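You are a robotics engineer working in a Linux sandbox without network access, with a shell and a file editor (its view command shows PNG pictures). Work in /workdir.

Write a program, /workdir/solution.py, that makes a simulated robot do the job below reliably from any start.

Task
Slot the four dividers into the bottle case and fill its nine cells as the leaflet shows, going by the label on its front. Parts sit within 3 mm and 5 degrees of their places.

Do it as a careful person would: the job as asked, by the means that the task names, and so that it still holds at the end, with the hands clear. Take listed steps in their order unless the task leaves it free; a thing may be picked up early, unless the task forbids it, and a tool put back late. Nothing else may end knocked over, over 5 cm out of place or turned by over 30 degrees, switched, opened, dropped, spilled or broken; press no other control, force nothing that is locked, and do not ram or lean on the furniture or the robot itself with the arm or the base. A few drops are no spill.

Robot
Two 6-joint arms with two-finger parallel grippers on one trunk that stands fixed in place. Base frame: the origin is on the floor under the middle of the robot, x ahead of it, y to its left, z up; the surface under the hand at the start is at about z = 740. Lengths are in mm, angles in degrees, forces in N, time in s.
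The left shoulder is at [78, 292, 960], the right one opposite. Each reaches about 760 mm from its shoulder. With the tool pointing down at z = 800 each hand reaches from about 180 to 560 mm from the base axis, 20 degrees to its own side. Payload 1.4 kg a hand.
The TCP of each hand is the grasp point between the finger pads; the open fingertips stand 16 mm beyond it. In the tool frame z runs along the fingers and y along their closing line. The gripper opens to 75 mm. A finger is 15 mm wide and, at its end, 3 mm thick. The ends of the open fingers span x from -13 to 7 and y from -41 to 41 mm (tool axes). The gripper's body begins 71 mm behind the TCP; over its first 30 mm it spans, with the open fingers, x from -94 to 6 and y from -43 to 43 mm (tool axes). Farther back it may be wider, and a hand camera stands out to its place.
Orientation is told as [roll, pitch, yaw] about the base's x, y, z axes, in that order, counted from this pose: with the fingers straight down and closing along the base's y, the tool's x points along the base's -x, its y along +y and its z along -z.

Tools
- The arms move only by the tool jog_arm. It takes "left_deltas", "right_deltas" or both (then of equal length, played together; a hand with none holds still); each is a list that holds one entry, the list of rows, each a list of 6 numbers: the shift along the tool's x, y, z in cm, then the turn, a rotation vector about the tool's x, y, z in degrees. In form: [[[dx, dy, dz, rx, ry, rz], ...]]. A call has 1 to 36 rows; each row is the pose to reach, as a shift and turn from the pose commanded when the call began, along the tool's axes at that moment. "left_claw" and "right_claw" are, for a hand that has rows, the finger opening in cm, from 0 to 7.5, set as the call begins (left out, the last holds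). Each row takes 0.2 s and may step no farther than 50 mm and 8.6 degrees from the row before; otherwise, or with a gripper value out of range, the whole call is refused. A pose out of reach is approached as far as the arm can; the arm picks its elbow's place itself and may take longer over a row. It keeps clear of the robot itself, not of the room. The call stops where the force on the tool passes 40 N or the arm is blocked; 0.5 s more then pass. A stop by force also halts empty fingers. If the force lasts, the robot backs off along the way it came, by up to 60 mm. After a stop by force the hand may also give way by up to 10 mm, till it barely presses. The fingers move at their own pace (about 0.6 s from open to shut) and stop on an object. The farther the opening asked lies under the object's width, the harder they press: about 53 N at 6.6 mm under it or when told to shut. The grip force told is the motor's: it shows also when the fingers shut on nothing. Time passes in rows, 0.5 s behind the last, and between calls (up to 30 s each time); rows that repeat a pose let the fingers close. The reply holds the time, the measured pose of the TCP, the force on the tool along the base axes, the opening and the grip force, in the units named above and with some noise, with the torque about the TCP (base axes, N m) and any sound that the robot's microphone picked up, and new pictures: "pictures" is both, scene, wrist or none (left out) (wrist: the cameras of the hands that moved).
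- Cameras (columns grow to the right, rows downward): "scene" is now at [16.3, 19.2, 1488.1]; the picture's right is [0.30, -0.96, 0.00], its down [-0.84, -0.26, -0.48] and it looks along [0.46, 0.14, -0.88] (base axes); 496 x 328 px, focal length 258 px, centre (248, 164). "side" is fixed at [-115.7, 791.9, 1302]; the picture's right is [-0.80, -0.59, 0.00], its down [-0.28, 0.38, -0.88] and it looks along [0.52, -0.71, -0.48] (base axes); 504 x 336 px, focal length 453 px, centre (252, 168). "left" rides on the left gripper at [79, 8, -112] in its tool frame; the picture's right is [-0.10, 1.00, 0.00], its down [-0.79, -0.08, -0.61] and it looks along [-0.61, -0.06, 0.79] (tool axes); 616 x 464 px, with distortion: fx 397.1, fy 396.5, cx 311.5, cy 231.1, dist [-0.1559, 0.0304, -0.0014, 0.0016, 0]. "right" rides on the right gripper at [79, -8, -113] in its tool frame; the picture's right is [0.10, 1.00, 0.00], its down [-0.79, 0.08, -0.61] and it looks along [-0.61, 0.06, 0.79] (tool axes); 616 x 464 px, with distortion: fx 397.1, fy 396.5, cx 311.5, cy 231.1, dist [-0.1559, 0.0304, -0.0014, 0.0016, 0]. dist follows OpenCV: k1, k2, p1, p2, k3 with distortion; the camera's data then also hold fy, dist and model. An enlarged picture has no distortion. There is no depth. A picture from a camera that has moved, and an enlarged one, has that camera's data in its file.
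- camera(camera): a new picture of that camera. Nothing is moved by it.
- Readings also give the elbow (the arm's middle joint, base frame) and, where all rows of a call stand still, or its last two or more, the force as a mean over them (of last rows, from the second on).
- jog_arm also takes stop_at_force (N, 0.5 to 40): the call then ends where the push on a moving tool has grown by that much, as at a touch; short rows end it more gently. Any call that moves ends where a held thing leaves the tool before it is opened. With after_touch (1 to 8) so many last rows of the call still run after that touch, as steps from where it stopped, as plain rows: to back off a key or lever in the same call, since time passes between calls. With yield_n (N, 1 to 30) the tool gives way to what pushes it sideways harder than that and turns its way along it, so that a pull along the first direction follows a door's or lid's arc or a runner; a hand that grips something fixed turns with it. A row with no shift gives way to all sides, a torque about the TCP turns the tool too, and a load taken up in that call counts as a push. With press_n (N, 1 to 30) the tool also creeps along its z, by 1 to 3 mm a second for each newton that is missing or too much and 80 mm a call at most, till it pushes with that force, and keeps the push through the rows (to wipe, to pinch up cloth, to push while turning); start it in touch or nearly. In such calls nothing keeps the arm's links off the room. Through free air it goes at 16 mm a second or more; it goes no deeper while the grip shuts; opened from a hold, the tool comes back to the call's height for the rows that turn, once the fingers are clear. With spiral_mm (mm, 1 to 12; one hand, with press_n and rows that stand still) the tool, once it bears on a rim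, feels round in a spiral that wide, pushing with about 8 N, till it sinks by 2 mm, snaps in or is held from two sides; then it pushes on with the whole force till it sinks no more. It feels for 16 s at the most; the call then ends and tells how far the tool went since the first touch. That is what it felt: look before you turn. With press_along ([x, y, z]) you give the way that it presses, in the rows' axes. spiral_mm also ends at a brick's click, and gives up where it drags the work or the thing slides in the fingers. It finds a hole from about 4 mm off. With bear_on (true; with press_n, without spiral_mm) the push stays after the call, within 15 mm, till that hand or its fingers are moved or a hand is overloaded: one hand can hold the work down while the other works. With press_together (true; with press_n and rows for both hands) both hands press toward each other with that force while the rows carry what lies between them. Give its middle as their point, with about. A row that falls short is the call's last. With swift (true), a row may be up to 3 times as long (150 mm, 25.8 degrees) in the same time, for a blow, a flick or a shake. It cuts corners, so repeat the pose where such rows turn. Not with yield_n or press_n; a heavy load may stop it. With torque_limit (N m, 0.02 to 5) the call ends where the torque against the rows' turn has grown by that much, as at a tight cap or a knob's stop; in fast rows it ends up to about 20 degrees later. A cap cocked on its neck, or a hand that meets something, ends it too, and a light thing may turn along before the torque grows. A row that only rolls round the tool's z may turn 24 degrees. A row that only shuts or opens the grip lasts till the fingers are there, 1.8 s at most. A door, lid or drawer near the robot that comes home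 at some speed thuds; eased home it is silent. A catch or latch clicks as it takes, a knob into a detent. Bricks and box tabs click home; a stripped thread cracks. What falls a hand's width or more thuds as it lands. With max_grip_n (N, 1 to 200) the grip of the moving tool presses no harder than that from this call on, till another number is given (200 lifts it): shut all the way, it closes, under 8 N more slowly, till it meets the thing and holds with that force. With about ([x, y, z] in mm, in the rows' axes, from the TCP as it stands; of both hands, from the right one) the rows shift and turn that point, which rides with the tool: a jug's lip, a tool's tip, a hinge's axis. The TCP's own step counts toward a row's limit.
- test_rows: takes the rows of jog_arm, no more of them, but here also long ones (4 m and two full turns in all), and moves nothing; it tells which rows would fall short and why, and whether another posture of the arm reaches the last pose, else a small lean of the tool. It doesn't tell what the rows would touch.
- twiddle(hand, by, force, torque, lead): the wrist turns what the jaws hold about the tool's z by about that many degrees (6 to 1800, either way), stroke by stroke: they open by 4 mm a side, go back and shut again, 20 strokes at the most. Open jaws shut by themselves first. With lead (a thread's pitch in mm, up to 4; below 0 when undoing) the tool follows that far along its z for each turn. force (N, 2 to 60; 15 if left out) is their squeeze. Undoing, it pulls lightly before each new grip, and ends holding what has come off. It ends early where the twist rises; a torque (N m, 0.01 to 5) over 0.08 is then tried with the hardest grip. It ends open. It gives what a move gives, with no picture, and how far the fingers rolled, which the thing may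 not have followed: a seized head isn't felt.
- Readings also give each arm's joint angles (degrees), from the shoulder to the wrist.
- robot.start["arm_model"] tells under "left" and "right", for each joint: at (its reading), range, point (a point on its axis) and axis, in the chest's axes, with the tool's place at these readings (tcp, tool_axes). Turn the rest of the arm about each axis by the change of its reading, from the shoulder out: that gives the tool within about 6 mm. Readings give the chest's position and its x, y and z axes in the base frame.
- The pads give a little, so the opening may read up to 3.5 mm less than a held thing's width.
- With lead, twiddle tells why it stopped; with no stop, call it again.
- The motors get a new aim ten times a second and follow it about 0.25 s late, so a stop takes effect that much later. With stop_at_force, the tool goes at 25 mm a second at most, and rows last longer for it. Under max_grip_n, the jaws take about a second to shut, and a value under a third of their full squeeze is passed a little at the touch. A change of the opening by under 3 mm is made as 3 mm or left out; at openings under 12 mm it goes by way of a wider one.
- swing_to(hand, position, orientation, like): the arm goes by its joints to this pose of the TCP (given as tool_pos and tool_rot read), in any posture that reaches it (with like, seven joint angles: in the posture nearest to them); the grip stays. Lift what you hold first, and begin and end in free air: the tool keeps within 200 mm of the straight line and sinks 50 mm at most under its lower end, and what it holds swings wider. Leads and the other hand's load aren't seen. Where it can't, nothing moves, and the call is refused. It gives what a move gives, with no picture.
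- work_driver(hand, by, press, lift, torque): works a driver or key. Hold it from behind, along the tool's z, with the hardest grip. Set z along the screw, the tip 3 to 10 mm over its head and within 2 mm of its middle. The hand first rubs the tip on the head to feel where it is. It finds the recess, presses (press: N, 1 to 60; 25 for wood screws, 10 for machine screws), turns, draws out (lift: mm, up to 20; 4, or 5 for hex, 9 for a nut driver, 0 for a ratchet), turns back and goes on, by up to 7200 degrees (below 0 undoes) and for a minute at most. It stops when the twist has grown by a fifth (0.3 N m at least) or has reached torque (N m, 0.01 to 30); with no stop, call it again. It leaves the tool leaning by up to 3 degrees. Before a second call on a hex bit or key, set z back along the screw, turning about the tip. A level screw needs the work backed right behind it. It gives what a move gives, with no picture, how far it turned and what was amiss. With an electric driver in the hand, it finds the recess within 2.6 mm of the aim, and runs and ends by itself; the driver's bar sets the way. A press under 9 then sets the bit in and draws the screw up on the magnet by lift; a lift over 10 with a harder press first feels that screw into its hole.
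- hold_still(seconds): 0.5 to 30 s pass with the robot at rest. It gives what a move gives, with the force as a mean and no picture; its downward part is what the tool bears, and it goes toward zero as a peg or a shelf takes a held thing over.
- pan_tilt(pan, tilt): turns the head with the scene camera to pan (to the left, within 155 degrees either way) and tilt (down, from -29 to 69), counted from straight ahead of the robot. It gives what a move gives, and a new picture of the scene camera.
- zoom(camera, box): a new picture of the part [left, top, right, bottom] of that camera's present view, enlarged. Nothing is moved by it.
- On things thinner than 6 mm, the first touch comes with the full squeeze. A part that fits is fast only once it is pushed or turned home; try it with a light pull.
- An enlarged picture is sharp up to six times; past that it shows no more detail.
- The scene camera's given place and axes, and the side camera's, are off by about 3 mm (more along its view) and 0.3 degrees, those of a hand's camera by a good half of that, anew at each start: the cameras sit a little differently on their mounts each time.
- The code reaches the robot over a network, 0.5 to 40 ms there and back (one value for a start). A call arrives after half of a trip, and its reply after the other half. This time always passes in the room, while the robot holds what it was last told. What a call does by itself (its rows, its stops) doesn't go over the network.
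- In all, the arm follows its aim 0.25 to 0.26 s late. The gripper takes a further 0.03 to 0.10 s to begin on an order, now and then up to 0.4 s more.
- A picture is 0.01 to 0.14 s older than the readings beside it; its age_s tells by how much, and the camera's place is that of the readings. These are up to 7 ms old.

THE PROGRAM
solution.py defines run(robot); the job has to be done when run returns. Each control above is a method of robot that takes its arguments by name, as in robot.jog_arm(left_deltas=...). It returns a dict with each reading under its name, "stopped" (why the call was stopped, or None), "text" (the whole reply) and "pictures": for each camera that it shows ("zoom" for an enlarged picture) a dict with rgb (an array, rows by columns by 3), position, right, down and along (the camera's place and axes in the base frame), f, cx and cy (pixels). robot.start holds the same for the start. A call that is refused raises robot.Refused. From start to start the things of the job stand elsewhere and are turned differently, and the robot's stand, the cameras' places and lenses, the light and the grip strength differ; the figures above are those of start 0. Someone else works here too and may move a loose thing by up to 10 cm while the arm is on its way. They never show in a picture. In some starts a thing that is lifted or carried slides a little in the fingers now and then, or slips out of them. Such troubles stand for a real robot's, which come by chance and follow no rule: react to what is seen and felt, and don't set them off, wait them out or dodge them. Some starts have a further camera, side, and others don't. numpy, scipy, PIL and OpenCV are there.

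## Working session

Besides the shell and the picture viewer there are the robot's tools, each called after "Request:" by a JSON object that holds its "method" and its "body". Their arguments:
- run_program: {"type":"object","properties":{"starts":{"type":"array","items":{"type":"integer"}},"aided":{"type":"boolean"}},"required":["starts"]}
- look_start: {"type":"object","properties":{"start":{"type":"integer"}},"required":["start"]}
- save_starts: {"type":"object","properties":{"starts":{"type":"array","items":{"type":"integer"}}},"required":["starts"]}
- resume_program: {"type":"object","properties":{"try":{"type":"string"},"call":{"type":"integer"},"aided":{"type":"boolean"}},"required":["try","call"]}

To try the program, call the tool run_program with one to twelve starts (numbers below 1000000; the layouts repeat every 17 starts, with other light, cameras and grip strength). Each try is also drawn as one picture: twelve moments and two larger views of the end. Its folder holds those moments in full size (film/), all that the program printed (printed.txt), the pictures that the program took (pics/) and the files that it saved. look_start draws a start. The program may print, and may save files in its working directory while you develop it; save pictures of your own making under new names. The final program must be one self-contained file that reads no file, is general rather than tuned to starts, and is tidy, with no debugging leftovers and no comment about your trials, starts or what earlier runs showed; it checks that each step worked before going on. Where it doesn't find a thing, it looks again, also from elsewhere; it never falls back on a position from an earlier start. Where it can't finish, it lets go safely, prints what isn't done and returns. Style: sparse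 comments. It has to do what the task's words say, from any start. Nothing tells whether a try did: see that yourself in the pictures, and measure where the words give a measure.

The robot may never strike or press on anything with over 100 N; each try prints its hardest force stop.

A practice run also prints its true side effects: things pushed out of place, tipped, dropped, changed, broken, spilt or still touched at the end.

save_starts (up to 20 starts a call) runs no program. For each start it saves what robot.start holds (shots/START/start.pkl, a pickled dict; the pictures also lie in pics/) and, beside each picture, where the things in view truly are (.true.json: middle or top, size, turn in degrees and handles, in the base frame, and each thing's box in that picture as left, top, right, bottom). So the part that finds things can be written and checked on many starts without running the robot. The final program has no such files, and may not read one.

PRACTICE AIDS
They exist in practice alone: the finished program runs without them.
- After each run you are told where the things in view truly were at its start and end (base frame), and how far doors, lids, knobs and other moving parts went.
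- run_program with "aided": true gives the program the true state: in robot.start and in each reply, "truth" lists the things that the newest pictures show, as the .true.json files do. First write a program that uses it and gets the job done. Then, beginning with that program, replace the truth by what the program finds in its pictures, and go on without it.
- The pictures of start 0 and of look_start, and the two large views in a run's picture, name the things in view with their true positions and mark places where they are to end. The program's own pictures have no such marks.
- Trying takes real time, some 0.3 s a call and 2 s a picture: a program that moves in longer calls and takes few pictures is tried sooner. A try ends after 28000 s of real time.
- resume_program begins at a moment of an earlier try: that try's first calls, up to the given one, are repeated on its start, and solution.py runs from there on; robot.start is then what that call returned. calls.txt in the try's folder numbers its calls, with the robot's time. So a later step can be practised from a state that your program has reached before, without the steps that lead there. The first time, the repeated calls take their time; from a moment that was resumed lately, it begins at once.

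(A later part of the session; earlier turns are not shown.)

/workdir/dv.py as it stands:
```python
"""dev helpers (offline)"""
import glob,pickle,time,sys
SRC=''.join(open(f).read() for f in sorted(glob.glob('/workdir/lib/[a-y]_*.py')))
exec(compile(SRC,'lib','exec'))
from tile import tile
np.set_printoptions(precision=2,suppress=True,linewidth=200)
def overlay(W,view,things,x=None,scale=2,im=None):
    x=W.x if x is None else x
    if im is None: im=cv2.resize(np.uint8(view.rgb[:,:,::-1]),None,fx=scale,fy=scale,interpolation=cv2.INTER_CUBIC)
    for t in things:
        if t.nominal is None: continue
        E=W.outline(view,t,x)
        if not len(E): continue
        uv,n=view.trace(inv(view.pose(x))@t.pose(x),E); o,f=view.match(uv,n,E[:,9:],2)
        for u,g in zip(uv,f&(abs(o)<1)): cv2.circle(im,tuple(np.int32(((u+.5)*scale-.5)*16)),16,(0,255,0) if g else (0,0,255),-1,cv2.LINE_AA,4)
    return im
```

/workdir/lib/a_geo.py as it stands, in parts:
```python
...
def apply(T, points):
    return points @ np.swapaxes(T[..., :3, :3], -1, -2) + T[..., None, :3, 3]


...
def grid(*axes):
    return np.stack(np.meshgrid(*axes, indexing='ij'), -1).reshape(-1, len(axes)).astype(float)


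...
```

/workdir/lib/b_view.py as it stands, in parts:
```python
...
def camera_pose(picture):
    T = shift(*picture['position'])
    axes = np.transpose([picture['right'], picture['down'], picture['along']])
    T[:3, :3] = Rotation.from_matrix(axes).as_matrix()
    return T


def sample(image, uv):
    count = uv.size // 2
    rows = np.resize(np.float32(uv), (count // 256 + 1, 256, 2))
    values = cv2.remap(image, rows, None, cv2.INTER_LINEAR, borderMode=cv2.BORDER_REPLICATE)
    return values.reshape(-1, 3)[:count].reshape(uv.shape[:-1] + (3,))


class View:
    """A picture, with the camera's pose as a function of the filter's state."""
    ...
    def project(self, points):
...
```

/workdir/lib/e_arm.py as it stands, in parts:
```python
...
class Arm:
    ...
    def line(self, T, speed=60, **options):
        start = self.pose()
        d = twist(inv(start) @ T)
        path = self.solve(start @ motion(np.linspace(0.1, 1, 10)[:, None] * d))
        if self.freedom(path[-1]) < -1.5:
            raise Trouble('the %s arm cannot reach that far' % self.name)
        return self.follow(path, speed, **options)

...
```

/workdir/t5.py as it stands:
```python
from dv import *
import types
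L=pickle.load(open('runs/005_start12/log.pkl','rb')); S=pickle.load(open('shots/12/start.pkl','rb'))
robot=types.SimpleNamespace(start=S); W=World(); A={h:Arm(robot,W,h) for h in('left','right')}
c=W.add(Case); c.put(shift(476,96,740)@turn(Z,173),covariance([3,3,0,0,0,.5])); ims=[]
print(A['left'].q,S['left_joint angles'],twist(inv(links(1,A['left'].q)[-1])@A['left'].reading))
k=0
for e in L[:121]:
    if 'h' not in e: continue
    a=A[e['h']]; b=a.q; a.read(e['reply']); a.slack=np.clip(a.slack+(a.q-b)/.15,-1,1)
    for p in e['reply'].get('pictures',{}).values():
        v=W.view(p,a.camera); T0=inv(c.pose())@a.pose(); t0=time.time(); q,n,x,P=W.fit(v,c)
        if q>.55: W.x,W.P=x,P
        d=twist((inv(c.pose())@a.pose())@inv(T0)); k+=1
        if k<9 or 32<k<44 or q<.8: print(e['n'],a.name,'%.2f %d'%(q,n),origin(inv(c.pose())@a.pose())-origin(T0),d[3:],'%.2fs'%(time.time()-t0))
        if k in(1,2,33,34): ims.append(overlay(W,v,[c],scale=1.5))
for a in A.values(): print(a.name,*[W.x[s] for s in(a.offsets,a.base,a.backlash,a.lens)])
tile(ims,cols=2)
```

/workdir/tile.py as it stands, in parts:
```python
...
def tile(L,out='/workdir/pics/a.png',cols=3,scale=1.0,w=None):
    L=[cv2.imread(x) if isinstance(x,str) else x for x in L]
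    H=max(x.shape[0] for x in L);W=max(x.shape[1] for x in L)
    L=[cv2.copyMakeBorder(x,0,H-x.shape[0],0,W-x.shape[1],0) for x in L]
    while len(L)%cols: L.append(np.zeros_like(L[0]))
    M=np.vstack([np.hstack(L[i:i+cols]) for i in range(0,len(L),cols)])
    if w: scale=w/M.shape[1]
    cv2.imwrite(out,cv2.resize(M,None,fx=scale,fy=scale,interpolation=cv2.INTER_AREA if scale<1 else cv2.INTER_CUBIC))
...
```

```bash
cd /workdir && cat lib/d_world.py lib/e_arm.py lib/f_plan.py
```

```text
# Estimation

PLATE = np.array([block(-200, 160, -435, 435, 600, 855)])


class World:
    """An extended Kalman filter over the places of the things and the errors of the robot."""

    def __init__(self):
        self.x, self.P = np.zeros(0), np.zeros((0, 0))
        self.things, self.arms = [], []
        self.random = np.random.default_rng(0)
        self.jitter = self.allot(np.zeros(6))

    def allot(self, sigmas):
        n, m = len(self.x), len(sigmas)
        self.x, self.P = np.pad(self.x, (0, m)), np.pad(self.P, (0, m))
        self.P[n:, n:] = np.diag(np.square(sigmas))
        return slice(n, n + m)

    def add(self, kind, colour=None):
        self.things.append(kind(self, colour))
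        return self.things[-1]

    def reset(self, slot, spread):
        self.fade(slot, 0, spread)

    def fade(self, slot, keep, spread):
        self.x[slot] *= keep
        self.P[slot] *= keep
        self.P[:, slot] *= keep
        self.P[slot, slot] += (1 - keep ** 2) * spread

    def loosen(self, thing, spread):
        self.P[thing.slot, thing.slot] += spread

    def view(self, picture, pose):
        self.reset(self.jitter, covariance([0.1] * 3 + [0.04 if 'dist' in picture else 0.005] * 3))
        return View(picture, lambda x: pose(x) @ motion(x[..., self.jitter]))

    def solids(self, things, x=None):
        known = [t.solids @ inv(t.pose(x)) for t in things if t.known]
        return np.concatenate(known + [np.zeros((0, 14, 4))])

    def visible(self, view, thing, points, x, alone=False):
        """Which of the thing's points show in the picture; alone, only its own body hides any."""
        camera, points = view.pose(x), apply(thing.pose(x), points)
        own = [thing] + (thing.parts() if isinstance(thing, Rack) else [])
        solids = grown(self.solids(own, x), -1.2)
        if alone:
            return ~hidden(solids, points, origin(camera))
        others = grown(self.solids([t for t in self.things if t not in own], x), 1.0)
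        solids = np.concatenate([solids, others, PLATE] + [grown(arm.solids(x), 2.0) for arm in self.arms])
        return view.contains(view.project(apply(inv(camera), points))) & ~hidden(solids, points, origin(camera))

    def outline(self, view, thing, x, alone=False):
        edges = thing.edges(seen_from(thing.pose(x), origin(view.pose(x))))
        return edges[self.visible(view, thing, edges[:, :3], x, alone)]

    def linearise(self, view, thing, x):
        steps = x + 1e-3 * np.eye(len(x) + 1, len(x), -1)
        T = inv(view.pose(steps)) @ thing.pose(steps)
        return T[0], twist(inv(T[0]) @ T[1:]).T / 1e-3

    def search(self, view, thing, P):
        """A coarse search among the states that the filter finds likely."""
        edges = self.outline(view, thing, self.x)
        if len(edges) < 10:
            return self.x
        edges = edges[::1 + len(edges) // 130]
        T, A = self.linearise(view, thing, self.x)
        n, J = view.trace(T, edges)[1], sensitivity(view, T, edges)
        variances, axes = np.linalg.eigh(A @ P @ A.T + 1e-8 * np.eye(6))
        L = P @ A.T @ axes / np.sqrt(variances)
        _, pixels, directions = np.linalg.svd(J @ A @ L / np.sqrt(len(J)), full_matrices=False)
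        L = L @ directions.T
        best, radius = np.zeros((1, 6)), pixels[0]
        count = int(np.clip(60 * np.prod(np.maximum(pixels / 2, 1)), 300, 5000))
        while radius > 0.7:
            noise = self.random.normal(size=(count, 6)) * np.minimum(1.2, 1.2 * radius / (pixels + 1e-9))
            z = np.vstack([best, np.resize(best, noise.shape) + noise])
            states = self.x + z @ L.T
            uv = view.project(apply(inv(view.pose(states)) @ thing.pose(states), edges[:, :3]))
            blur = 4 if radius > 10 else 2 if radius > 3 else 1
            score = view.strength(uv, n, edges[:, 9:], blur).mean(1) - 0.003 * (z * z).sum(1)
            best, radius, count = z[np.argsort(-score)[:20]], radius / 2, min(count, 800)
        return self.x + L @ best[0]

    def fit(self, view, thing, spread=0):
        """The share and the number of edge points that agree, and the state that follows."""
        P = self.P.copy()
        P[thing.slot, thing.slot] += spread
        x = self.search(view, thing, P)
        for radius in (4, 3, 2, 2):
            edges = self.outline(view, thing, x)
            if len(edges) < 10:
                return 0, 0, self.x, P
            T, A = self.linearise(view, thing, x)
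            offset, found = view.match(*view.trace(T, edges), edges[:, 9:], radius)
            J, S, before = sensitivity(view, T, edges), A @ P @ A.T, A @ (self.x - x)
            rest = offset
            for _ in range(4):
                w = found / (1 + (4 * rest / radius) ** 2) / 0.7 ** 2
                # Blur may move all edges in or out alike.
                B = (J - w @ J / (w.sum() + 0.2 ** -2)).T * w
                K = inv(np.eye(6) + B @ J @ S)
                pull = K @ B @ (offset - J @ before)
                rest = offset - J @ (before + S @ pull)
            x = self.x + P @ A.T @ pull
        agree = found & (abs(rest) < 1.0)
        P = P - P @ A.T @ K @ B @ J @ A @ P
        return agree.mean(), agree.sum(), x, (P + P.T) / 2

    def observe(self, view, thing, spread=0, share=0.55, count=15):
        """Updates the filter if the picture shows the thing about where it is thought to be."""
        agreeing, number, x, P = self.fit(view, thing, spread)
        if agreeing < share or number < count:
            return False
        self.x, self.P = x, P
        return True

    def colours(self, view, points):
        """The features at these points, counted from those of the table, which fills most of a picture."""
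        uv = view.project(apply(inv(view.pose(self.x)), points))
        ground = np.median(view.features[::8, ::8], (0, 1))
        return (sample(view.features, uv) - ground) * view.contains(uv, 0)[..., None]

    def scan(self, view, thing, attitudes, core, paint):
        """Poses on the table that suit the picture, best first; the core's points must show the paint."""
        spots = grid(np.arange(140, 800, 4), np.arange(-560, 660, 4), [TABLE])
        for point in core:
            spots = spots[self.colours(view, spots + point) @ paint > 0.2]
        spots = spots[~hidden(self.solids(self.things), spots + core[-1], origin(view.pose(self.x)))]
        to_camera, scores, poses = inv(view.pose(self.x)), [], []
        cells = (spots[:, :2] // 150) @ [100, 1]
        for cell in np.unique(cells):
            group = spots[cells == cell]
            middle = group.mean(0)
            for attitude in attitudes:
                T = shift(*middle) @ attitude
                thing.put(T, 0)
                edges = self.outline(view, thing, self.x, alone=True)
                edges = edges[::1 + len(edges) // 90]
                uv = view.project(apply(to_camera, apply(T, edges[:, :3]) + (group - middle)[:, None]))
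                score = view.strength(uv, view.trace(to_camera @ T, edges)[1], edges[:, 9:], 1).mean(1)
                keep = np.argsort(-score)[:80]
                scores += list(score[keep])
                poses += list(shift(*group[keep].T) @ attitude)
        thing.nominal = None
        return [poses[i] for i in np.argsort(scores)[::-1]]

    def find(self, view, thing):
        """Seeks a thing anywhere on the table."""
        thing.nominal = None
        others = self.solids(self.things)
        best, most = None, thing.convincing
        for attitudes, core, paint in thing.stances():
            tried = []
            for T in self.scan(view, thing, attitudes, core, paint):
                axis = apply(T, np.linspace(0.1, 0.9, 5)[:, None] * [0, 0, thing.height])
                if any(norm(axis - other) < 25 for other in tried) or distance(others, axis).min() < 12:
                    continue
                tried.append(axis)
                thing.put(T, thing.sliding(2, 3, T))
                share, number = self.fit(view, thing)[:2]
                self.note(thing, T, share, number)
                if share * number > most:
                    best, most = T, share * number
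                if len(tried) == 8:
                    break
            if most > 2 * thing.convincing:
                break
        if best is not None:
            thing.put(best, thing.sliding(4, 4, best))
        if best is None or not self.observe(view, thing, share=0.5):
            thing.nominal = None
        return thing.known

    def note(self, *a):
        pass


def sensitivity(view, T, edges):
    """How far each edge point moves along its normal for a twist of the thing."""
    uv, n = view.trace(T, edges)
    moved = view.project(apply(T @ motion(1e-3 * np.eye(6)), edges[:, :3]))
    return ((moved - uv) * n).sum(2).T / 1e-3


# Arms

class Trouble(Exception):
    """A step has not worked."""


DOWN = np.diag([-1.0, 1, -1, 1])
TIP = DOWN @ shift(44, 0, 166.3)
LIMITS = np.array([[-148, -88, 2, -88, 2, -118], [173, 118, 175, 88, 178, 118]])
LEVERS = np.array([7, 7, 5.5, 4.5, 4, 2.5])             # about how far a degree moves the hand
FRICTION = np.array([0.4, 1.4, 0.85, 0.75, 0.5, 0.55])  # how far a joint trails its command
# A finger along the tool's z: the x of its slanted back, and its thickness.
FINGER = np.array([(16, -9, 3), (8, -13, 3), (0, -19, 3.5), (-9, -26, 5), (-19, -34, 8),
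                   (-32, -45, 13), (-47, -62, 23), (-63, -85, 25)])


def aim(heading, tilt):
    """A tool that points down, then is tilted forward, with its camera trailing."""
    return turn(Z, heading) @ turn(Y, -np.asarray(tilt, float)) @ DOWN


def links(side, q):
    """The frames of shoulder, elbow, wrist pivot, wrist and tool."""
    q = np.moveaxis(q, -1, 0)
    shoulder = shift(60, 300 * side, 960) @ turn(Z, -side * q[0]) @ shift(20, 0, 0)
    elbow = shoulder @ turn(Y, q[1]) @ shift(0, 0, 264)
    pivot = elbow @ turn(Y, q[2] - 90) @ shift(245, 0, 60)
    wrist = pivot @ turn(Y, q[3] - 90) @ shift(0, 0, -74)
    return np.stack([shoulder, elbow, pivot, wrist, wrist @ turn(X, side * (q[4] - 90)) @ turn(Z, side * q[5]) @ TIP])


def joints(side, T):
    """The joint angles for a tool pose; out of reach, the elbow comes out straight."""
    wrist = shift(-60, -300 * side, -960) @ T @ inv(TIP)
    heading = bearing(origin(wrist))
    M = turn(Z, -heading) @ wrist
    pitch = np.arctan2(M[..., 0, 2], M[..., 2, 2])
    r, z = M[..., 0, 3] - 20 + 74 * np.sin(pitch), M[..., 2, 3] + 74 * np.cos(pitch)
    upper, fore = 264, np.hypot(245, 60)
    bend = np.arccos(np.clip((r * r + z * z - upper ** 2 - fore ** 2) / (2 * upper * fore), -1, 1))
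    q1 = np.arctan2(r, z) - np.arctan2(fore * np.sin(bend), upper + fore * np.cos(bend))
    q2 = bend + np.arctan2(60, 245)
    q4 = np.pi / 2 - side * np.arcsin(np.clip(M[..., 1, 2], -1, 1))
    q5 = side * np.arctan2(M[..., 1, 0], M[..., 1, 1])
    return np.degrees(np.stack([-side * np.radians(heading), q1, q2, pitch + np.pi - q1 - q2, q4, q5], -1))


def reading_pose(position, angles):
    return shift(*position) @ turn(Z, angles[2]) @ turn(Y, angles[1]) @ turn(X, angles[0]) @ DOWN


class Arm:
    """Joint angles are those of the motors; poses are where the tool truly is."""

    def __init__(self, robot, world, name):
        self.robot, self.world, self.name = robot, world, name
        self.side = 1 if name == 'left' else -1
        self.foot = shift(60, 300 * self.side, 920)
        self.offsets = world.allot([0.6, 0.6, 0.6, 4, 2.5, 2.5])
        self.base = world.allot([18, 18, 14, 0.6, 0.6, 0.4])
        self.backlash = world.allot([0.1] * 6)
        self.lens = world.allot([1.5, 1.5, 2, 0.25, 0.25, 0.25])
        self.drift = world.allot([0.05] * 6)
        world.x[self.backlash] = 0.1
        world.arms.append(self)
        self.slack = np.zeros(6)
        self.q = self.load = None
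        self.read(robot.start)
        self.commanded = self.q
        self.synchronised = False
        self.lag = np.array([-FRICTION, FRICTION])
        self.mount = inv(self.reading) @ camera_pose(robot.start['pictures'][name])

    def read(self, reply):
        self.reading = reading_pose(reply[self.name + '_tool_pos'], reply[self.name + '_tool_rot'])
        self.width = reply[self.name + '_gripper_width']
        before, self.q = self.q, joints(self.side, self.reading)
        if before is not None:
            keep = np.exp(-norm((self.q - before) * LEVERS) / 250)
            self.world.fade(self.drift, keep, np.eye(6) * 0.05 ** 2)

    def errors(self, x):
        return x[..., self.offsets] + x[..., self.drift] - x[..., self.backlash] * self.slack

    def footing(self, x):
        return self.foot @ motion(x[..., self.base]) @ inv(self.foot)

    def frames(self, q, x=None):
        x = self.world.x if x is None else x
        return self.footing(x) @ links(self.side, q + self.errors(x))

    def pose(self, x=None):
        return self.frames(self.q, x)[-1]

    def camera(self, x):
        return self.pose(x) @ self.mount @ motion(x[..., self.lens])

    def solve(self, T):
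        x = self.world.x
        return joints(self.side, inv(self.footing(x)) @ T) - self.errors(x)

    def freedom(self, q):
        """Degrees to the nearest joint limit or to a nearly straight elbow."""
        both = np.stack([q, q + self.errors(self.world.x)])
        limits = np.minimum(both - LIMITS[0], LIMITS[1] - both).min((0, -1))
        return np.minimum(limits - 2, both[..., 2].min(0) - 22)

    def solids(self, x=None):
        frames = self.frames(self.q, x)
        shoulder, elbow, pivot, wrist, _ = origin(frames)
        inner = self.width / 2
        fingers = [solid([(1, 0, 0, -7), (-1, 0, 0.9, -24), (0, 0, 1, -16), (0, 0, -1, -71), (0, -d, 0, inner),
                          (0, d, 0.3, -inner - 8), (0, d, 0, -inner - 25)]) for d in (-1, 1)]
        hand = fingers + [block(-94, 7, -52, 52, -101, -62), prism(-166, -101, 33, 33) @ shift(44, 0, 0),
                          rod(np.array([-20, 0, -135]), apply(self.mount, np.array([[0, 0, -20]]))[0], 8),
                          block(-15, 15, -15, 15, -32, -4) @ inv(self.mount)]
        return np.vstack([np.array(hand) @ inv(frames[-1]),
                          [rod(wrist, pivot, 42), rod(pivot, elbow, 46), rod(elbow, shoulder, 48)]])

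    def balls(self, width):
        """Centres and radii, in the tool's frame, that outline the hand."""
        rows = [(x, d * (width / 2 + y), z, 0) for z, back, thick in FINGER
                for x in (back, back / 2 + 3, 6.5) for y in (0, thick) for d in (-1, 1)]
        rows += [(x, y, -84, 19) for x in (-77, -44, -11) for y in (-34, 0, 34)]
        rows += [(-44, 0, -130, 35), (-44, 0, -166, 40), (10, 0, -132, 10), (35, 0, -130, 10), (60, 0, -128, 10)]
        return np.array(rows + [(*apply(self.mount, np.array([[0, 0, -14]]))[0], 21)])

    def synchronise(self):
        """Makes the commanded pose a known one: the present one."""
        roll, pitch, yaw = Rotation.from_matrix((self.reading @ DOWN)[:3, :3]).as_euler('xyz', degrees=True)
        self.commanded = self.q
        self.read(self.robot.swing_to(hand=self.name, position=origin(self.reading).tolist(),
                                      orientation=[float(roll), float(pitch), float(yaw)]))
        self.synchronised = True

    def jog(self, commands, width=None, **options):
        rows = twist(inv(links(self.side, self.commanded)[-1]) @ links(self.side, commands)[-1])
        options[self.name + '_deltas'] = [(rows / [10, 10, 10, 1, 1, 1]).tolist()]
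        if width is not None:
            options[self.name + '_claw'] = width / 10
        reply = self.robot.jog_arm(**options)
        before = self.q
        self.read(reply)
        self.slack = np.clip(self.slack + (self.q - before) / 0.15, -1, 1)
        self.commanded = commands[-1]
        if reply['stopped']:
            self.commanded, self.synchronised = self.q, False
        return reply

    def follow(self, path, speed=150, free=True, **options):
        """Runs along joint angles, leading each joint by its lag, which a free move measures anew."""
        if not self.synchronised:
            self.synchronise()
        path = np.vstack([self.q, path])
        way = np.r_[0, np.cumsum(norm(np.diff(path, axis=0) * LEVERS, axis=1) + 1e-6)]
        u = np.linspace(0, 1, int(1.5 * way[-1] / (0.2 * speed)) + 4)
        rows = np.transpose([np.interp(u * u * (3 - 2 * u) * way[-1], way, column) for column in path.T])
        lead, sense, commands = self.commanded - self.q, np.zeros(6, int), []
        for i in range(1, len(rows)):
            change = rows[min(i + 3, len(rows) - 1)] - rows[i - 1]
            sense = np.where(abs(change) > 0.025, np.sign(change), sense).astype(int)
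            wanted = np.where(sense, self.lag[(sense + 1) // 2, range(6)], lead)
            lead = lead + np.clip(wanted - lead, -2, 2)
            commands.append(rows[i] + lead)
        commands = np.array(commands + commands[-1:])
        for part in np.array_split(commands, (len(commands) - 1) // 36 + 1):
            reply = self.jog(part, **options)
            if reply['stopped']:
                return reply['stopped']
        turned = abs(rows[-1] - rows[0]) > 0.5
        self.slack = np.where(turned, sense, self.slack)
        if free:
            for j in np.flatnonzero(sense):
                k = (sense[j] + 1) // 2
                news = np.clip(self.commanded[j] - self.q[j] - self.lag[k, j], -0.6, 0.6)
                self.lag[k, j] += news
                self.lag[1 - k, j] += news * 0.5 * turned[j]
        return None

    def line(self, T, speed=60, **options):
        start = self.pose()
        d = twist(inv(start) @ T)
        path = self.solve(start @ motion(np.linspace(0.1, 1, 10)[:, None] * d))
        if self.freedom(path[-1]) < -1.5:
            raise Trouble('the %s arm cannot reach that far' % self.name)
        return self.follow(path, speed, **options)

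    def grip(self, width, **options):
        self.jog(np.tile(self.commanded, (2, 1)), width, **options)
        self.jog(np.tile(self.commanded, (2, 1)))

    def look(self):
        return self.world.view(self.robot.camera(camera=self.name)['pictures'][self.name], self.camera)


# Routes

GROUND = np.array([block(-500, 1500, -1500, 1500, 0, TABLE)])
POSTS = np.array([prism(800, 1250, 55, 55) @ shift(-x, -y, 0) for x, y in ((65, 300), (65, -300), (-40, 0))])


def clearance(arm, q, solids, balls):
    """How far the hand, with what rides on it, and the wrist stay from the solids."""
    frames = arm.frames(q)
    hand = distance(np.vstack([solids, POSTS]), apply(frames[-1], balls[:, :3])) - balls[:, 3]
    elbow, pivot = origin(frames[1]), origin(frames[2])
    forearm = distance(solids, np.stack([pivot, (2 * pivot + elbow) / 3, (pivot + 2 * elbow) / 3], -2)) - 46
    return np.minimum(hand.min(-1), forearm.min(-1))


def route(arm, start, goal, solids, balls):
    """Corners of a clear way in joint space, from a lazily checked roadmap; wide berths first."""
    def apart(a, b):
        return norm((a - b) * LEVERS, axis=-1)

    ends = np.array([start, goal])
    room = clearance(arm, ends, solids, balls)
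    freedom = min(arm.freedom(ends).min(), 1) - 0.1

    def clear(q, berth):
        wanted = np.minimum(berth, (room - 2 + 0.1 * apart(q[:, None], ends)).min(1))
        return (clearance(arm, q, solids, balls) > wanted) & (arm.freedom(q) > freedom)

    random = arm.world.random
    for berth, count in ((30, 300), (18, 600), (11, 1200)):
        along = np.clip(random.uniform(-0.4, 1.4, (count, 1)), 0, 1)
        size = random.choice([15, 35, 70, 120], (count, 1))
        nodes = start + along * (goal - start) + random.normal(size=(count, 6)) * size / LEVERS * [1, 1, 1, 1, 0.5, 0.5]
        nodes = np.vstack([ends, nodes[clear(nodes, berth + 3)][:300]])
        cost = apart(nodes[:, None], nodes) + 60
        checked = set()
        for _ in range(count // 2):
            before = dijkstra(cost, indices=0, return_predecessors=True)[1]
            way = [1]
            while way[0] > 0:
                way.insert(0, before[way[0]])
            if way[0] < 0:
                break
            for a, b in zip(way, way[1:]):
                steps = np.linspace(nodes[a], nodes[b], int(cost[a, b] / 10))
                if (a, b) not in checked and not (clear(steps[::4], berth).all() and clear(steps, berth).all()):
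                    cost[a, b] = cost[b, a] = np.inf
                    cost[a] *= 1.01
                    cost[:, b] *= 1.01
                    break
                checked.add((a, b))
            else:
                return nodes[way[1:]]
    return None
```

View /workdir/start0/pics/000_scene.png

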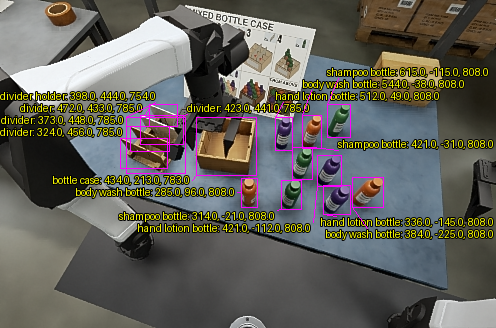

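View /workdir/start0/pics/000_side.png

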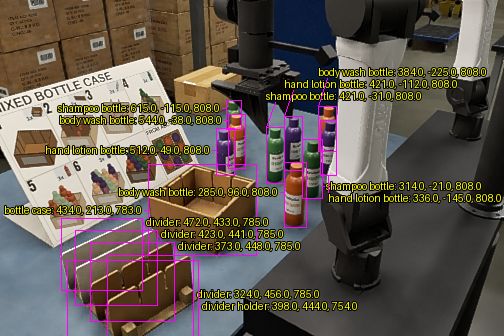

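```bash
cd /workdir && ls; ls runs; cat t4.py truth.py tile.py mk.sh; cat exp/e5.py
```

```text
__pycache__
cal12.pkl
dv.py
exp
g1.py
g2.py
g3.py
g4.py
g5.py
g6.py
kin0.py
lib
mk.sh
o1.txt
o2.txt
pics
reach.py
runs
shots
solution.py
src
start0
survey.pkl
t1.py
t2.py
t3.py
t4.py
t5.py
tile.py
truth.py
002_start2
003_start0
004_start0
005_start12
006_start0
007_start0
008_start17
008_start18
008_start19
009_start20
009_start21
009_start22
009_start23
009_start24
009_start25
009_start26
009_start27
009_start28
009_start29
009_start30
009_start31
010_start32
010_start33
from dv import *
D=pickle.load(open('survey.pkl','rb')); ims=[]
for i in map(int,sys.argv[1:]):
    W=World(); head=W.allot([3,3,5,.35,.35,.35]); p=D[i]['views'][1]; v=W.view(p,lambda x,C=camera_pose(p):C@motion(x[...,head]))
    N=[]; W.note=lambda t,T,s,n:N.append((round(s*n),round(s,2),origin(T)[:2].round().tolist(),int(T[2,2]>.5)))
    c=W.add(Case); r=W.add(Rack); r.put(np.eye(4),0)
    for S,col in zip(r.slots,['brown']*2+['white']*2): W.add(Divider,col).put(S,covariance([.5,.5,.1,1,.1,.3]),r)
    r.nominal=None
    L=W.add(Leaflet); B=[W.add(Bottle,col) for col in HUES for _ in range(3)]; o=''
    for t in [c,r,L]+B:
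        N.clear(); t0=time.time(); ok=W.find(v,t); N.sort(reverse=True)
        name={Case:'bottle case',Rack:'divider holder',Leaflet:'leaflet'}.get(type(t)) or {'green':'shampoo','orange':'body','purple':'hand'}[t.colour]
        tr=[a for a in D[i]['truth'] if a['name'].startswith(name)]
        if ok: m=apply(t.pose(),np.array([[0,0,t.height/2]]))[0]
        err=min(norm(m[:2]-a['centre'][:2]) for a in tr) if ok and tr else -1
        if t in B:
            o+=' %s%d(%.0f)'%(t.colour[0],N[0][0],err)
            if B.index(t)%3==2: 
                N.clear(); e=W.add(Bottle,t.colour); W.find(v,e); e.nominal=None; o+=' [false %s]'%(max(N)[:2]+max(N)[3:] if N else '',)
        else: o+=' %s %s/%s(%.0f, %.0f)%.0fs'%(name[:6],N[0][0],N[1][0],err,bearing(t.pose()[:3,0]) if ok else 0,time.time()-t0)
        if t is L and ok: o+=str(origin(t.pose())[:2].round())
    print(i,o.replace('np.float64',''))
    ims.append(overlay(W,v,[t for t in W.things if not isinstance(t,Divider)]))
tile(ims[:4],cols=2)
import json,glob,pickle
def things(i):
    T={}
    for f in glob.glob(f'shots/{i}/pics/*.true.json'):
        for t in json.load(open(f))['things']:
            T[(t['name'],tuple(t['centre']))]=t
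    return list(T.values())
if __name__=='__main__':
  for i in range(17):
    s=pickle.load(open(f'shots/{i}/start.pkl','rb'))
    T=things(i)
    print(i,'L',s['left_tool_pos'],'R',s['right_tool_pos'],s['head pan, tilt'],list(s['pictures']), s['chest position'])
    for t in T:
        if 'bottle' not in t['name'] or 'case' in t['name']:
            if t['name']!='divider': print('   ',t['name'],t['centre'],t['size'],t['yaw'],t['foot_top_z'])
    print('    div',[(t['centre'][:2],t['yaw']) for t in T if t['name']=='divider'], set(tuple(t['size']) for t in T if t['name']=='divider'))
    print('    bot',[(t['name'][:4],int(t['centre'][0]),int(t['centre'][1])) for t in T if t['name'].endswith('bottle')],set(tuple(t['size']) for t in T if t['name'].endswith('bottle')))
import cv2,sys,numpy as np
def tile(L,out='/workdir/pics/a.png',cols=3,scale=1.0,w=None):
    L=[cv2.imread(x) if isinstance(x,str) else x for x in L]
    H=max(x.shape[0] for x in L);W=max(x.shape[1] for x in L)
    L=[cv2.copyMakeBorder(x,0,H-x.shape[0],0,W-x.shape[1],0) for x in L]
    while len(L)%cols: L.append(np.zeros_like(L[0]))
    M=np.vstack([np.hstack(L[i:i+cols]) for i in range(0,len(L),cols)])
    if w: scale=w/M.shape[1]
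    cv2.imwrite(out,cv2.resize(M,None,fx=scale,fy=scale,interpolation=cv2.INTER_AREA if scale<1 else cv2.INTER_CUBIC))
if __name__=='__main__': tile(sys.argv[3:],cols=int(sys.argv[1]),w=int(sys.argv[2]))
#!/bin/bash
cd /workdir; cat src/kin.py src/dev.py "$@" > solution.py; python3 -m py_compile solution.py
def box(eye,P,m=4):
    c=np.array(P,float)-eye['position']; z=c@eye['along']; u=eye['cx']+eye['f']*(c@eye['right'])/z; v=eye['cy']+eye['f']*(c@eye['down'])/z
    H,W=eye['rgb'].shape[:2]
    return [max(0,u.min()-m),max(0,v.min()-m),min(W,u.max()+m),min(H,v.max()+m)]
def cube(x0,x1,y0,y1,z0,z1): return [[x,y,z] for x in(x0,x1) for y in (y0,y1) for z in (z0,z1)]
def run(robot):
    import sys,io; sys.stdout=io.StringIO()
    D=Dev(robot)
    for h in SIDE:
        s=SIDE[h]; D.move(h,[240,s*480,990],ori(s*40,15),hold=1)
    r=D.call('pan_tilt',pan=5,tilt=58); eye=r['pictures']['scene']
    T=r['truth']; c=[t for t in T if t['name']=='bottle case'][0]['centre']; k=[t for t in T if t['name']=='divider holder'][0]['centre']
    for P in [cube(230,760,-420,560,740,800),cube(200,740,-400,130,740,880),cube(c[0]-115,c[0]+115,c[1]-115,c[1]+115,740,830),cube(k[0]-120,k[0]+120,k[1]-120,k[1]+120,740,830)]:
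        b=box(eye,P); z=D.call('zoom',camera='scene',box=[float(x) for x in b])['pictures']['zoom']
    D.done()
```

```bash
cd /workdir && export OMP_NUM_THREADS=1 && sed -i 's/apply(self.mount, np.array(\[\[0, 0, -20\]\]))\[0\], 8),/apply(self.mount, np.array([[0, 0, -24]]))[0], 8),/; s/block(-15, 15, -15, 15, -32, -4)/block(-15, 15, -15, 15, -32, -12)/' lib/e_arm.py && python3 t5.py
```

```text
[28.52 10.99 90.99 77.69 89.38 28.02] [28.5, 11.0, 0.0, 91.0, 77.7, 89.4, 28.0] [-0. -0.  0.  0. -0. -0.]
2 right 0.82 139 [-1.28 -0.09  2.14] [0.6  0.81 0.1 ] 0.20s
4 right 0.99 182 [ 1.45  1.59 -4.4 ] [0.59 0.03 0.11] 0.06s
6 right 0.94 178 [-0.   -1.18 -0.34] [0.09 0.05 0.03] 0.04s
7 right 0.91 144 [ 0.51 -0.25  0.35] [-0.02  0.04 -0.04] 0.04s
9 right 0.90 140 [ 0.78  0.45 -0.02] [ 0.18 -0.04  0.05] 0.04s
13 right 0.79 149 [ 0.34  0.37 -0.27] [ 0.05 -0.03  0.05] 0.04s
14 right 0.93 179 [-0.18 -0.33  0.25] [-0.07  0.1   0.01] 0.03s
15 right 0.95 156 [ 0.27 -0.05 -0.05] [ 0.05 -0.05  0.09] 0.03s
52 right 0.80 161 [ 0.09 -0.2   0.22] [-0.02  0.04  0.05] 0.04s
63 left 0.97 149 [-0.13 -7.63 -9.99] [-3.44 -6.9  -1.11] 0.20s
65 left 0.98 166 [-0.47  1.64 -0.18] [-0.18 -0.16  0.16] 0.05s
66 left 1.00 180 [-1.17  0.75 -1.33] [0.05 0.16 0.15] 0.04s
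67 left 0.97 195 [ 1.17 -0.26 -0.82] [-0.1  -0.25 -0.14] 0.04s
69 left 0.97 200 [ 1.12  0.24 -1.51] [-0.17 -0.2  -0.17] 0.04s
73 left 1.00 184 [-0.09  0.49 -0.3 ] [-0.01  0.04 -0.08] 0.04s
74 left 0.41 65 [0. 0. 0.] [-0.  0.  0.] 0.03s
75 left 0.96 191 [ 0.14  0.32 -0.19] [0.05 0.08 0.  ] 0.04s
76 left 0.98 161 [0.09 0.   0.35] [-0.02  0.01 -0.02] 0.03s
78 left 0.96 159 [-0.08 -0.35 -0.42] [-0.09 -0.06  0.04] 0.03s
82 left 0.97 110 [ 0.15  0.14 -0.44] [ 0.   -0.06 -0.  ] 0.03s
left [ 0.33 -0.21  0.2   7.04  1.49 -1.28] [28.12 -3.01 -4.48  1.06  0.2  -0.13] [0.2  0.16 0.06 0.14 0.1  0.13] [ 0.48  0.34 -3.04 -0.13  0.04  0.01]
right [-0.01  0.84  0.35 -1.08  0.72 -0.53] [-4.5   1.51  4.92 -0.42 -0.38 -0.03] [0.15 0.08 0.02 0.04 0.08 0.1 ] [-0.88  2.19 -2.48 -0.15 -0.08 -0.01]
```

```bash
cd /workdir && export OMP_NUM_THREADS=1 && sed -i 's/if k in(1,2,33,34): ims.append(overlay(W,v,\[c\],scale=1.5))/if e["n"] in(74,13): ims.append(overlay(W,v,[c],scale=1.5)); ims.append(overlay(W,v,[c],x,scale=1.5)); print(e["name"] if "name" in e else e.keys(),p.get("age_s"))/' t5.py && python3 t5.py | tail -12; cat src/dev.py
```

```text
66 left 1.00 180 [-1.17  0.75 -1.33] [0.05 0.16 0.15] 0.04s
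67 left 0.97 195 [ 1.17 -0.26 -0.82] [-0.1  -0.25 -0.14] 0.04s
69 left 0.97 200 [ 1.12  0.24 -1.51] [-0.17 -0.2  -0.17] 0.03s
73 left 1.00 184 [-0.09  0.49 -0.3 ] [-0.01  0.04 -0.08] 0.03s
74 left 0.41 65 [0. 0. 0.] [-0.  0.  0.] 0.03s
jog_arm 0.033
75 left 0.96 191 [ 0.14  0.32 -0.19] [0.05 0.08 0.  ] 0.04s
76 left 0.98 161 [0.09 0.   0.35] [-0.02  0.01 -0.02] 0.03s
78 left 0.96 159 [-0.08 -0.35 -0.42] [-0.09 -0.06  0.04] 0.03s
82 left 0.97 110 [ 0.15  0.14 -0.44] [ 0.   -0.06 -0.  ] 0.03s
left [ 0.33 -0.21  0.2   7.04  1.49 -1.28] [28.12 -3.01 -4.48  1.06  0.2  -0.13] [0.2  0.16 0.06 0.14 0.1  0.13] [ 0.48  0.34 -3.04 -0.13  0.04  0.01]
right [-0.01  0.84  0.35 -1.08  0.72 -0.53] [-4.5   1.51  4.92 -0.42 -0.38 -0.03] [0.15 0.08 0.02 0.04 0.08 0.1 ] [-0.88  2.19 -2.48 -0.15 -0.08 -0.01]
import cv2, pickle, time
from scipy.spatial.transform import Rotation as Rot
def rotvec(R): return np.degrees(Rot.from_matrix(R).as_rotvec())
def rotmat(v): return Rot.from_rotvec(np.radians(v)).as_matrix()
def ori(yaw,t=0,lean=0): return rz(yaw)@ry(-t)@rx(lean)@R0
np.set_printoptions(precision=2,suppress=True,linewidth=200)
LOG=[]
class Dev:
    def __init__(s,robot):
        s.robot=robot; s.r=dict(robot.start); s.cmd={h:s.pose(h) for h in SIDE}; s.n=0
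    def pose(s,h): return np.array(s.r[h+'_tool_pos'],float),rpy(s.r[h+'_tool_rot'])
    def call(s,name,tag='',**k):
        r=getattr(s.robot,name)(**k); s.r.update({a:b for a,b in r.items() if a!='pictures'}); s.n+=1
        LOG.append(dict(n=s.n,name=name,tag=tag,args=k,reply=r,cmd=dict(s.cmd),state={a:b for a,b in s.r.items() if a not in('pictures','arm_model')}))
        return r
    def move(s,h,p,R,step=30,turn=6,claw=None,hold=0,tag='',**k):
        p0,Ra=s.cmd[h]; d=Ra.T@(np.array(p,float)-p0); w=rotvec(Ra.T@R)
        n=max(1,int(np.ceil(max(np.linalg.norm(d)/step,np.linalg.norm(w)/turn))))
        if n+hold>36:
            s.move(h,p0+Ra@d/2,Ra@rotmat(w/2),step,turn,claw,**k); return s.move(h,p,R,step,turn,claw,hold,tag,**k)
        rows=[[*map(float,d*min(i,n)/n/10),*map(float,w*min(i,n)/n)] for i in range(1,n+1+hold)]
        k[h+'_deltas']=[rows]
        if claw is not None: k[h+'_claw']=claw/10
        s.cmd[h]=(np.array(p,float),R)
        r=s.call('jog_arm',tag,**k)
        pm,Rm=s.pose(h)
        print(s.n,tag,h,'t=%.1f'%r['time_s'],'cmd',np.array(p,float),'err',pm-p,rotvec(Rm@R.T),'F',r[h+'_wrist_force'],'w',r[h+'_gripper_width'],r['stopped'] or '')
        return r
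    def done(s):
        pickle.dump(LOG,open('log.pkl','wb'))
```

View /workdir/pics/a.png

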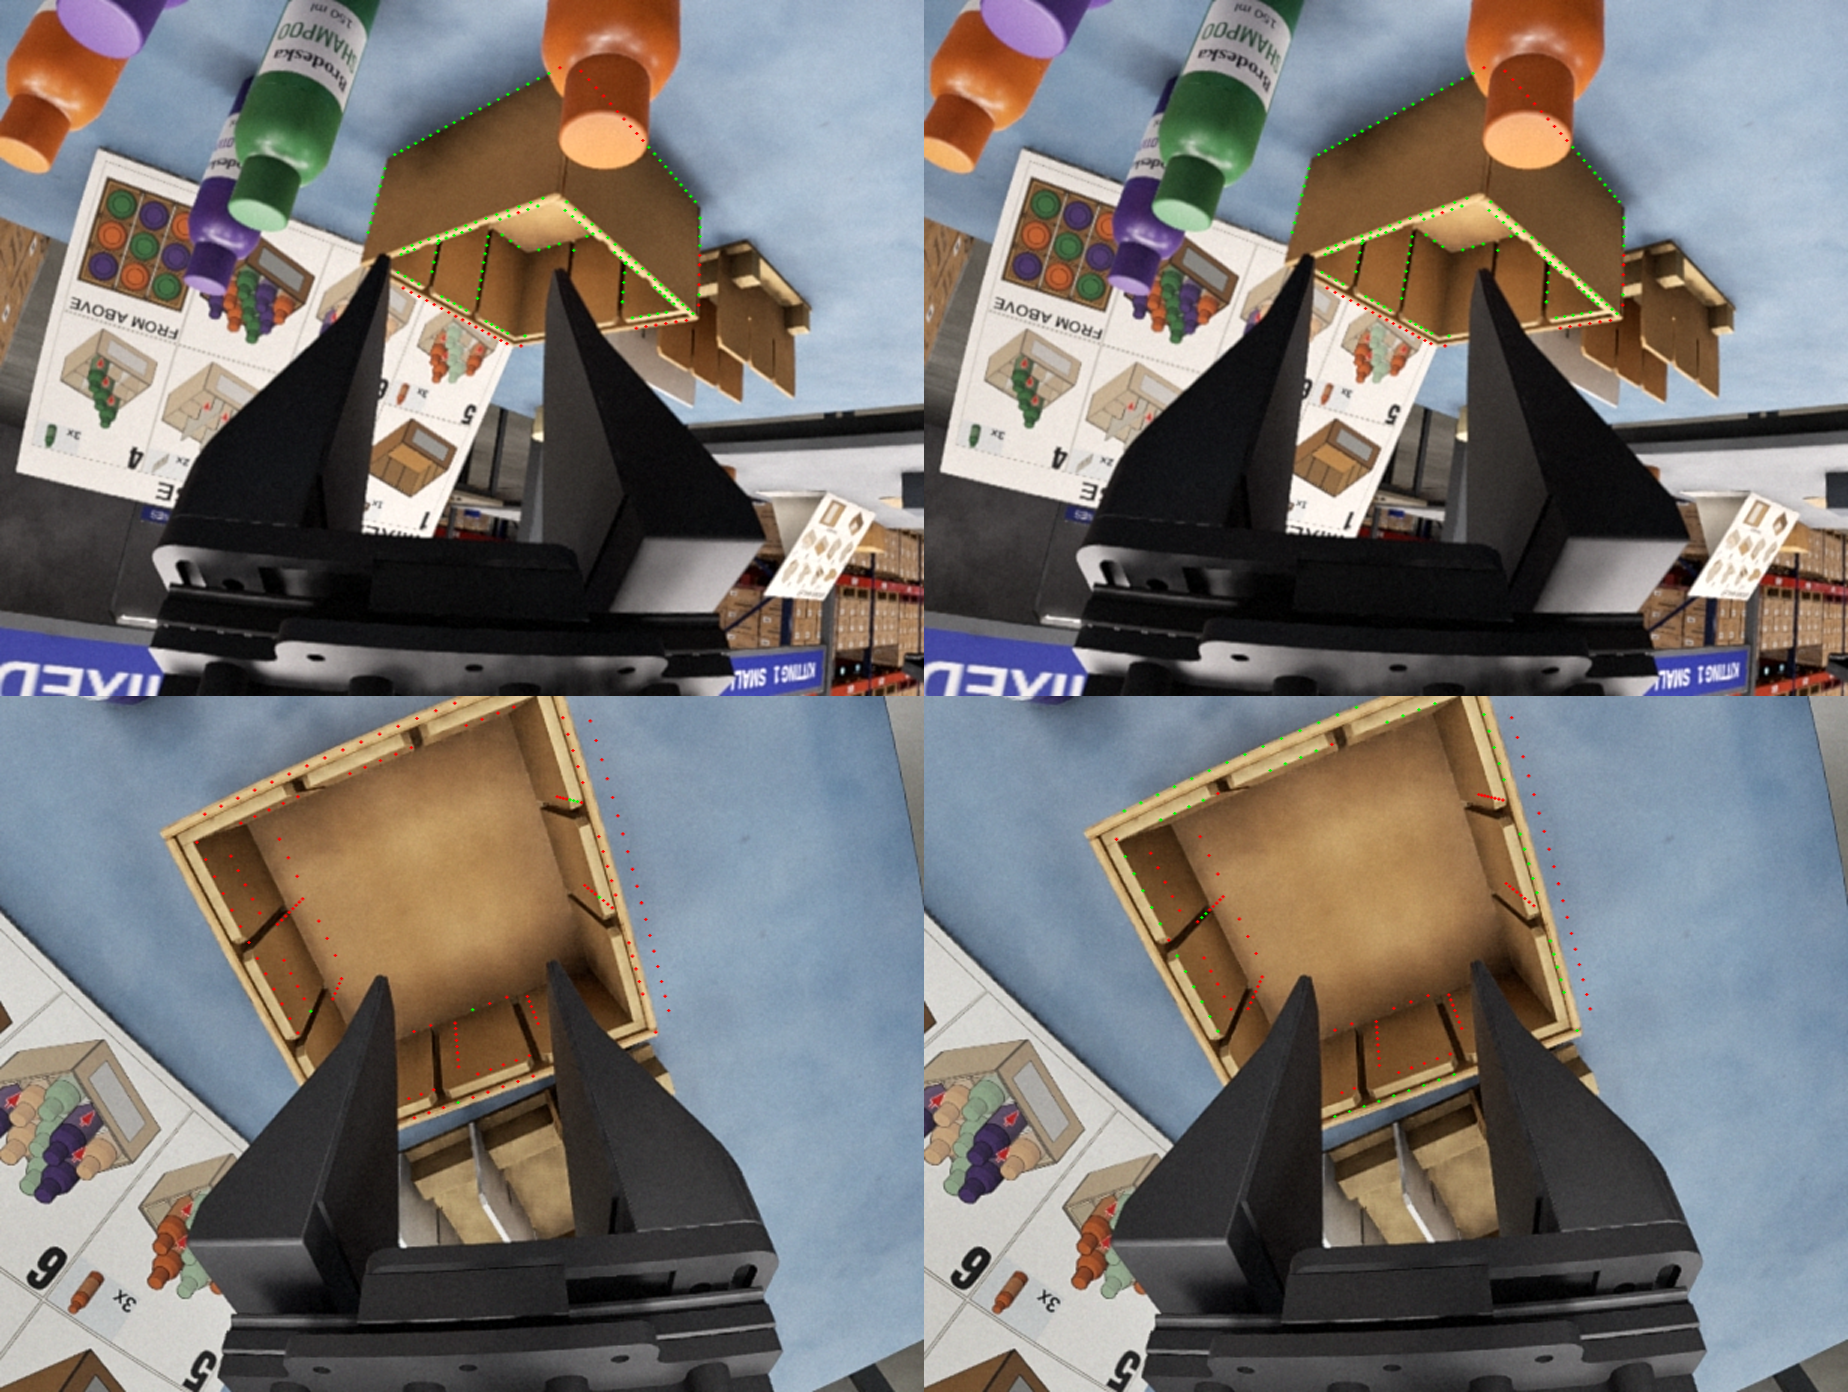

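```bash
cd /workdir && export OMP_NUM_THREADS=1
cat > t6.py <<'E'
from dv import *
D=pickle.load(open('survey.pkl','rb')); ims=[]
for i in range(17):
    p=D[i]['views'][0]; v=View(p,None); C=camera_pose(p)
    P=grid(np.arange(1000,60,-4),np.arange(800,-700,-4),[740]); uv=v.project(apply(inv(C),P))
    im=np.uint8(sample(v.rgb,uv).reshape(235,375,3)[:,:,::-1]).copy()
    for x in (200,300): cv2.line(im,(0,(1000-x)//4),(375,(1000-x)//4),(0,255,255),1)
    for y in (-400,0,400): cv2.line(im,((800-y)//4,0),((800-y)//4,235),(0,255,255),1)
    cv2.putText(im,str(i),(5,20),0,.7,(0,0,255),2); ims.append(im)
tile(ims,cols=5)
for i in range(17):
    S=pickle.load(open(f'shots/{i}/start.pkl','rb')); print(i,S['left_tool_pos'],S['right_tool_pos'],S['chest position'],[t['foot_top_z'] for t in D[i]['truth'] if t['name']=='bottle case'])
print(D[0]['truth'][:3])
E
python3 t6.py
```

```text
0 [277.4, 188.4, 1009.9] [296.0, -403.5, 980.4] [-0.0, -0.2, 960.0] [[740.0, 826.0]]
1 [287.5, 165.1, 985.2] [282.6, -428.0, 982.3] [-0.0, -0.0, 959.9] [[740.0, 826.0]]
2 [241.1, 487.2, 984.4] [279.1, -437.6, 983.5] [0.1, 0.2, 960.1] [[740.0, 826.0]]
3 [305.0, 133.3, 984.6] [294.7, -151.9, 984.9] [0.0, 0.0, 959.8] [[740.0, 826.0]]
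4 [271.6, 5.3, 986.1] [320.5, -233.4, 1005.4] [-0.1, -0.1, 959.9] [[740.0, 826.0]]
5 [264.3, 60.9, 986.3] [324.6, -228.4, 984.6] [0.2, 0.2, 960.2] [[740.0, 826.0]]
6 [313.9, 106.8, 985.5] [281.7, -182.1, 1013.7] [0.0, -0.0, 960.0] [[740.0, 826.0]]
7 [280.4, 181.0, 1012.0] [282.9, -425.5, 982.5] [-0.0, -0.1, 960.0] [[740.0, 826.0]]
8 [298.4, 147.3, 986.2] [261.5, -460.3, 982.4] [0.1, 0.3, 959.9] [[740.0, 826.0]]
9 [253.6, 480.3, 982.1] [274.5, -449.0, 1023.1] [-0.0, -0.1, 959.9] [[740.0, 826.0]]
10 [247.6, 482.9, 981.3] [275.4, -440.9, 982.0] [0.0, 0.0, 960.0] [[740.0, 826.0]]
11 [267.8, 54.2, 986.6] [320.4, -230.0, 984.9] [-0.0, -0.1, 960.1] [[740.0, 826.0]]
12 [299.7, 144.2, 986.7] [259.2, -465.8, 982.2] [0.0, -0.2, 960.2] [[740.0, 826.0]]
13 [215.8, 506.3, 1019.3] [293.4, -409.0, 981.9] [-0.1, 0.1, 960.1] [[740.0, 826.0]]
14 [265.8, 63.5, 985.9] [290.6, -166.1, 984.6] [-0.1, -0.1, 959.9] [[740.0, 826.0]]
15 [267.1, 57.9, 986.5] [234.2, -493.4, 981.0] [-0.0, -0.1, 960.0] [[740.0, 826.0]]
16 [221.1, 508.6, 1028.4] [292.7, -413.3, 981.1] [0.0, 0.1, 959.9] [[740.0, 826.0]]
[{'name': 'bottle case', 'centre': [434.0, 213.0, 783.0], 'size': [159.0, 159.0, 86.0], 'yaw': 98.0, 'tilt': 0, 'foot_top_z': [740.0, 826.0]}, {'name': 'divider', 'centre': [324.0, 456.0, 785.0], 'size': [150.0, 3.0, 78.0], 'yaw': -99.0, 'tilt': 0, 'foot_top_z': [746.0, 824.0]}, {'name': 'divider', 'centre': [373.0, 448.0, 785.0], 'size': [150.0, 3.0, 78.0], 'yaw': -99.0, 'tilt': 0, 'foot_top_z': [746.0, 824.0]}]
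```

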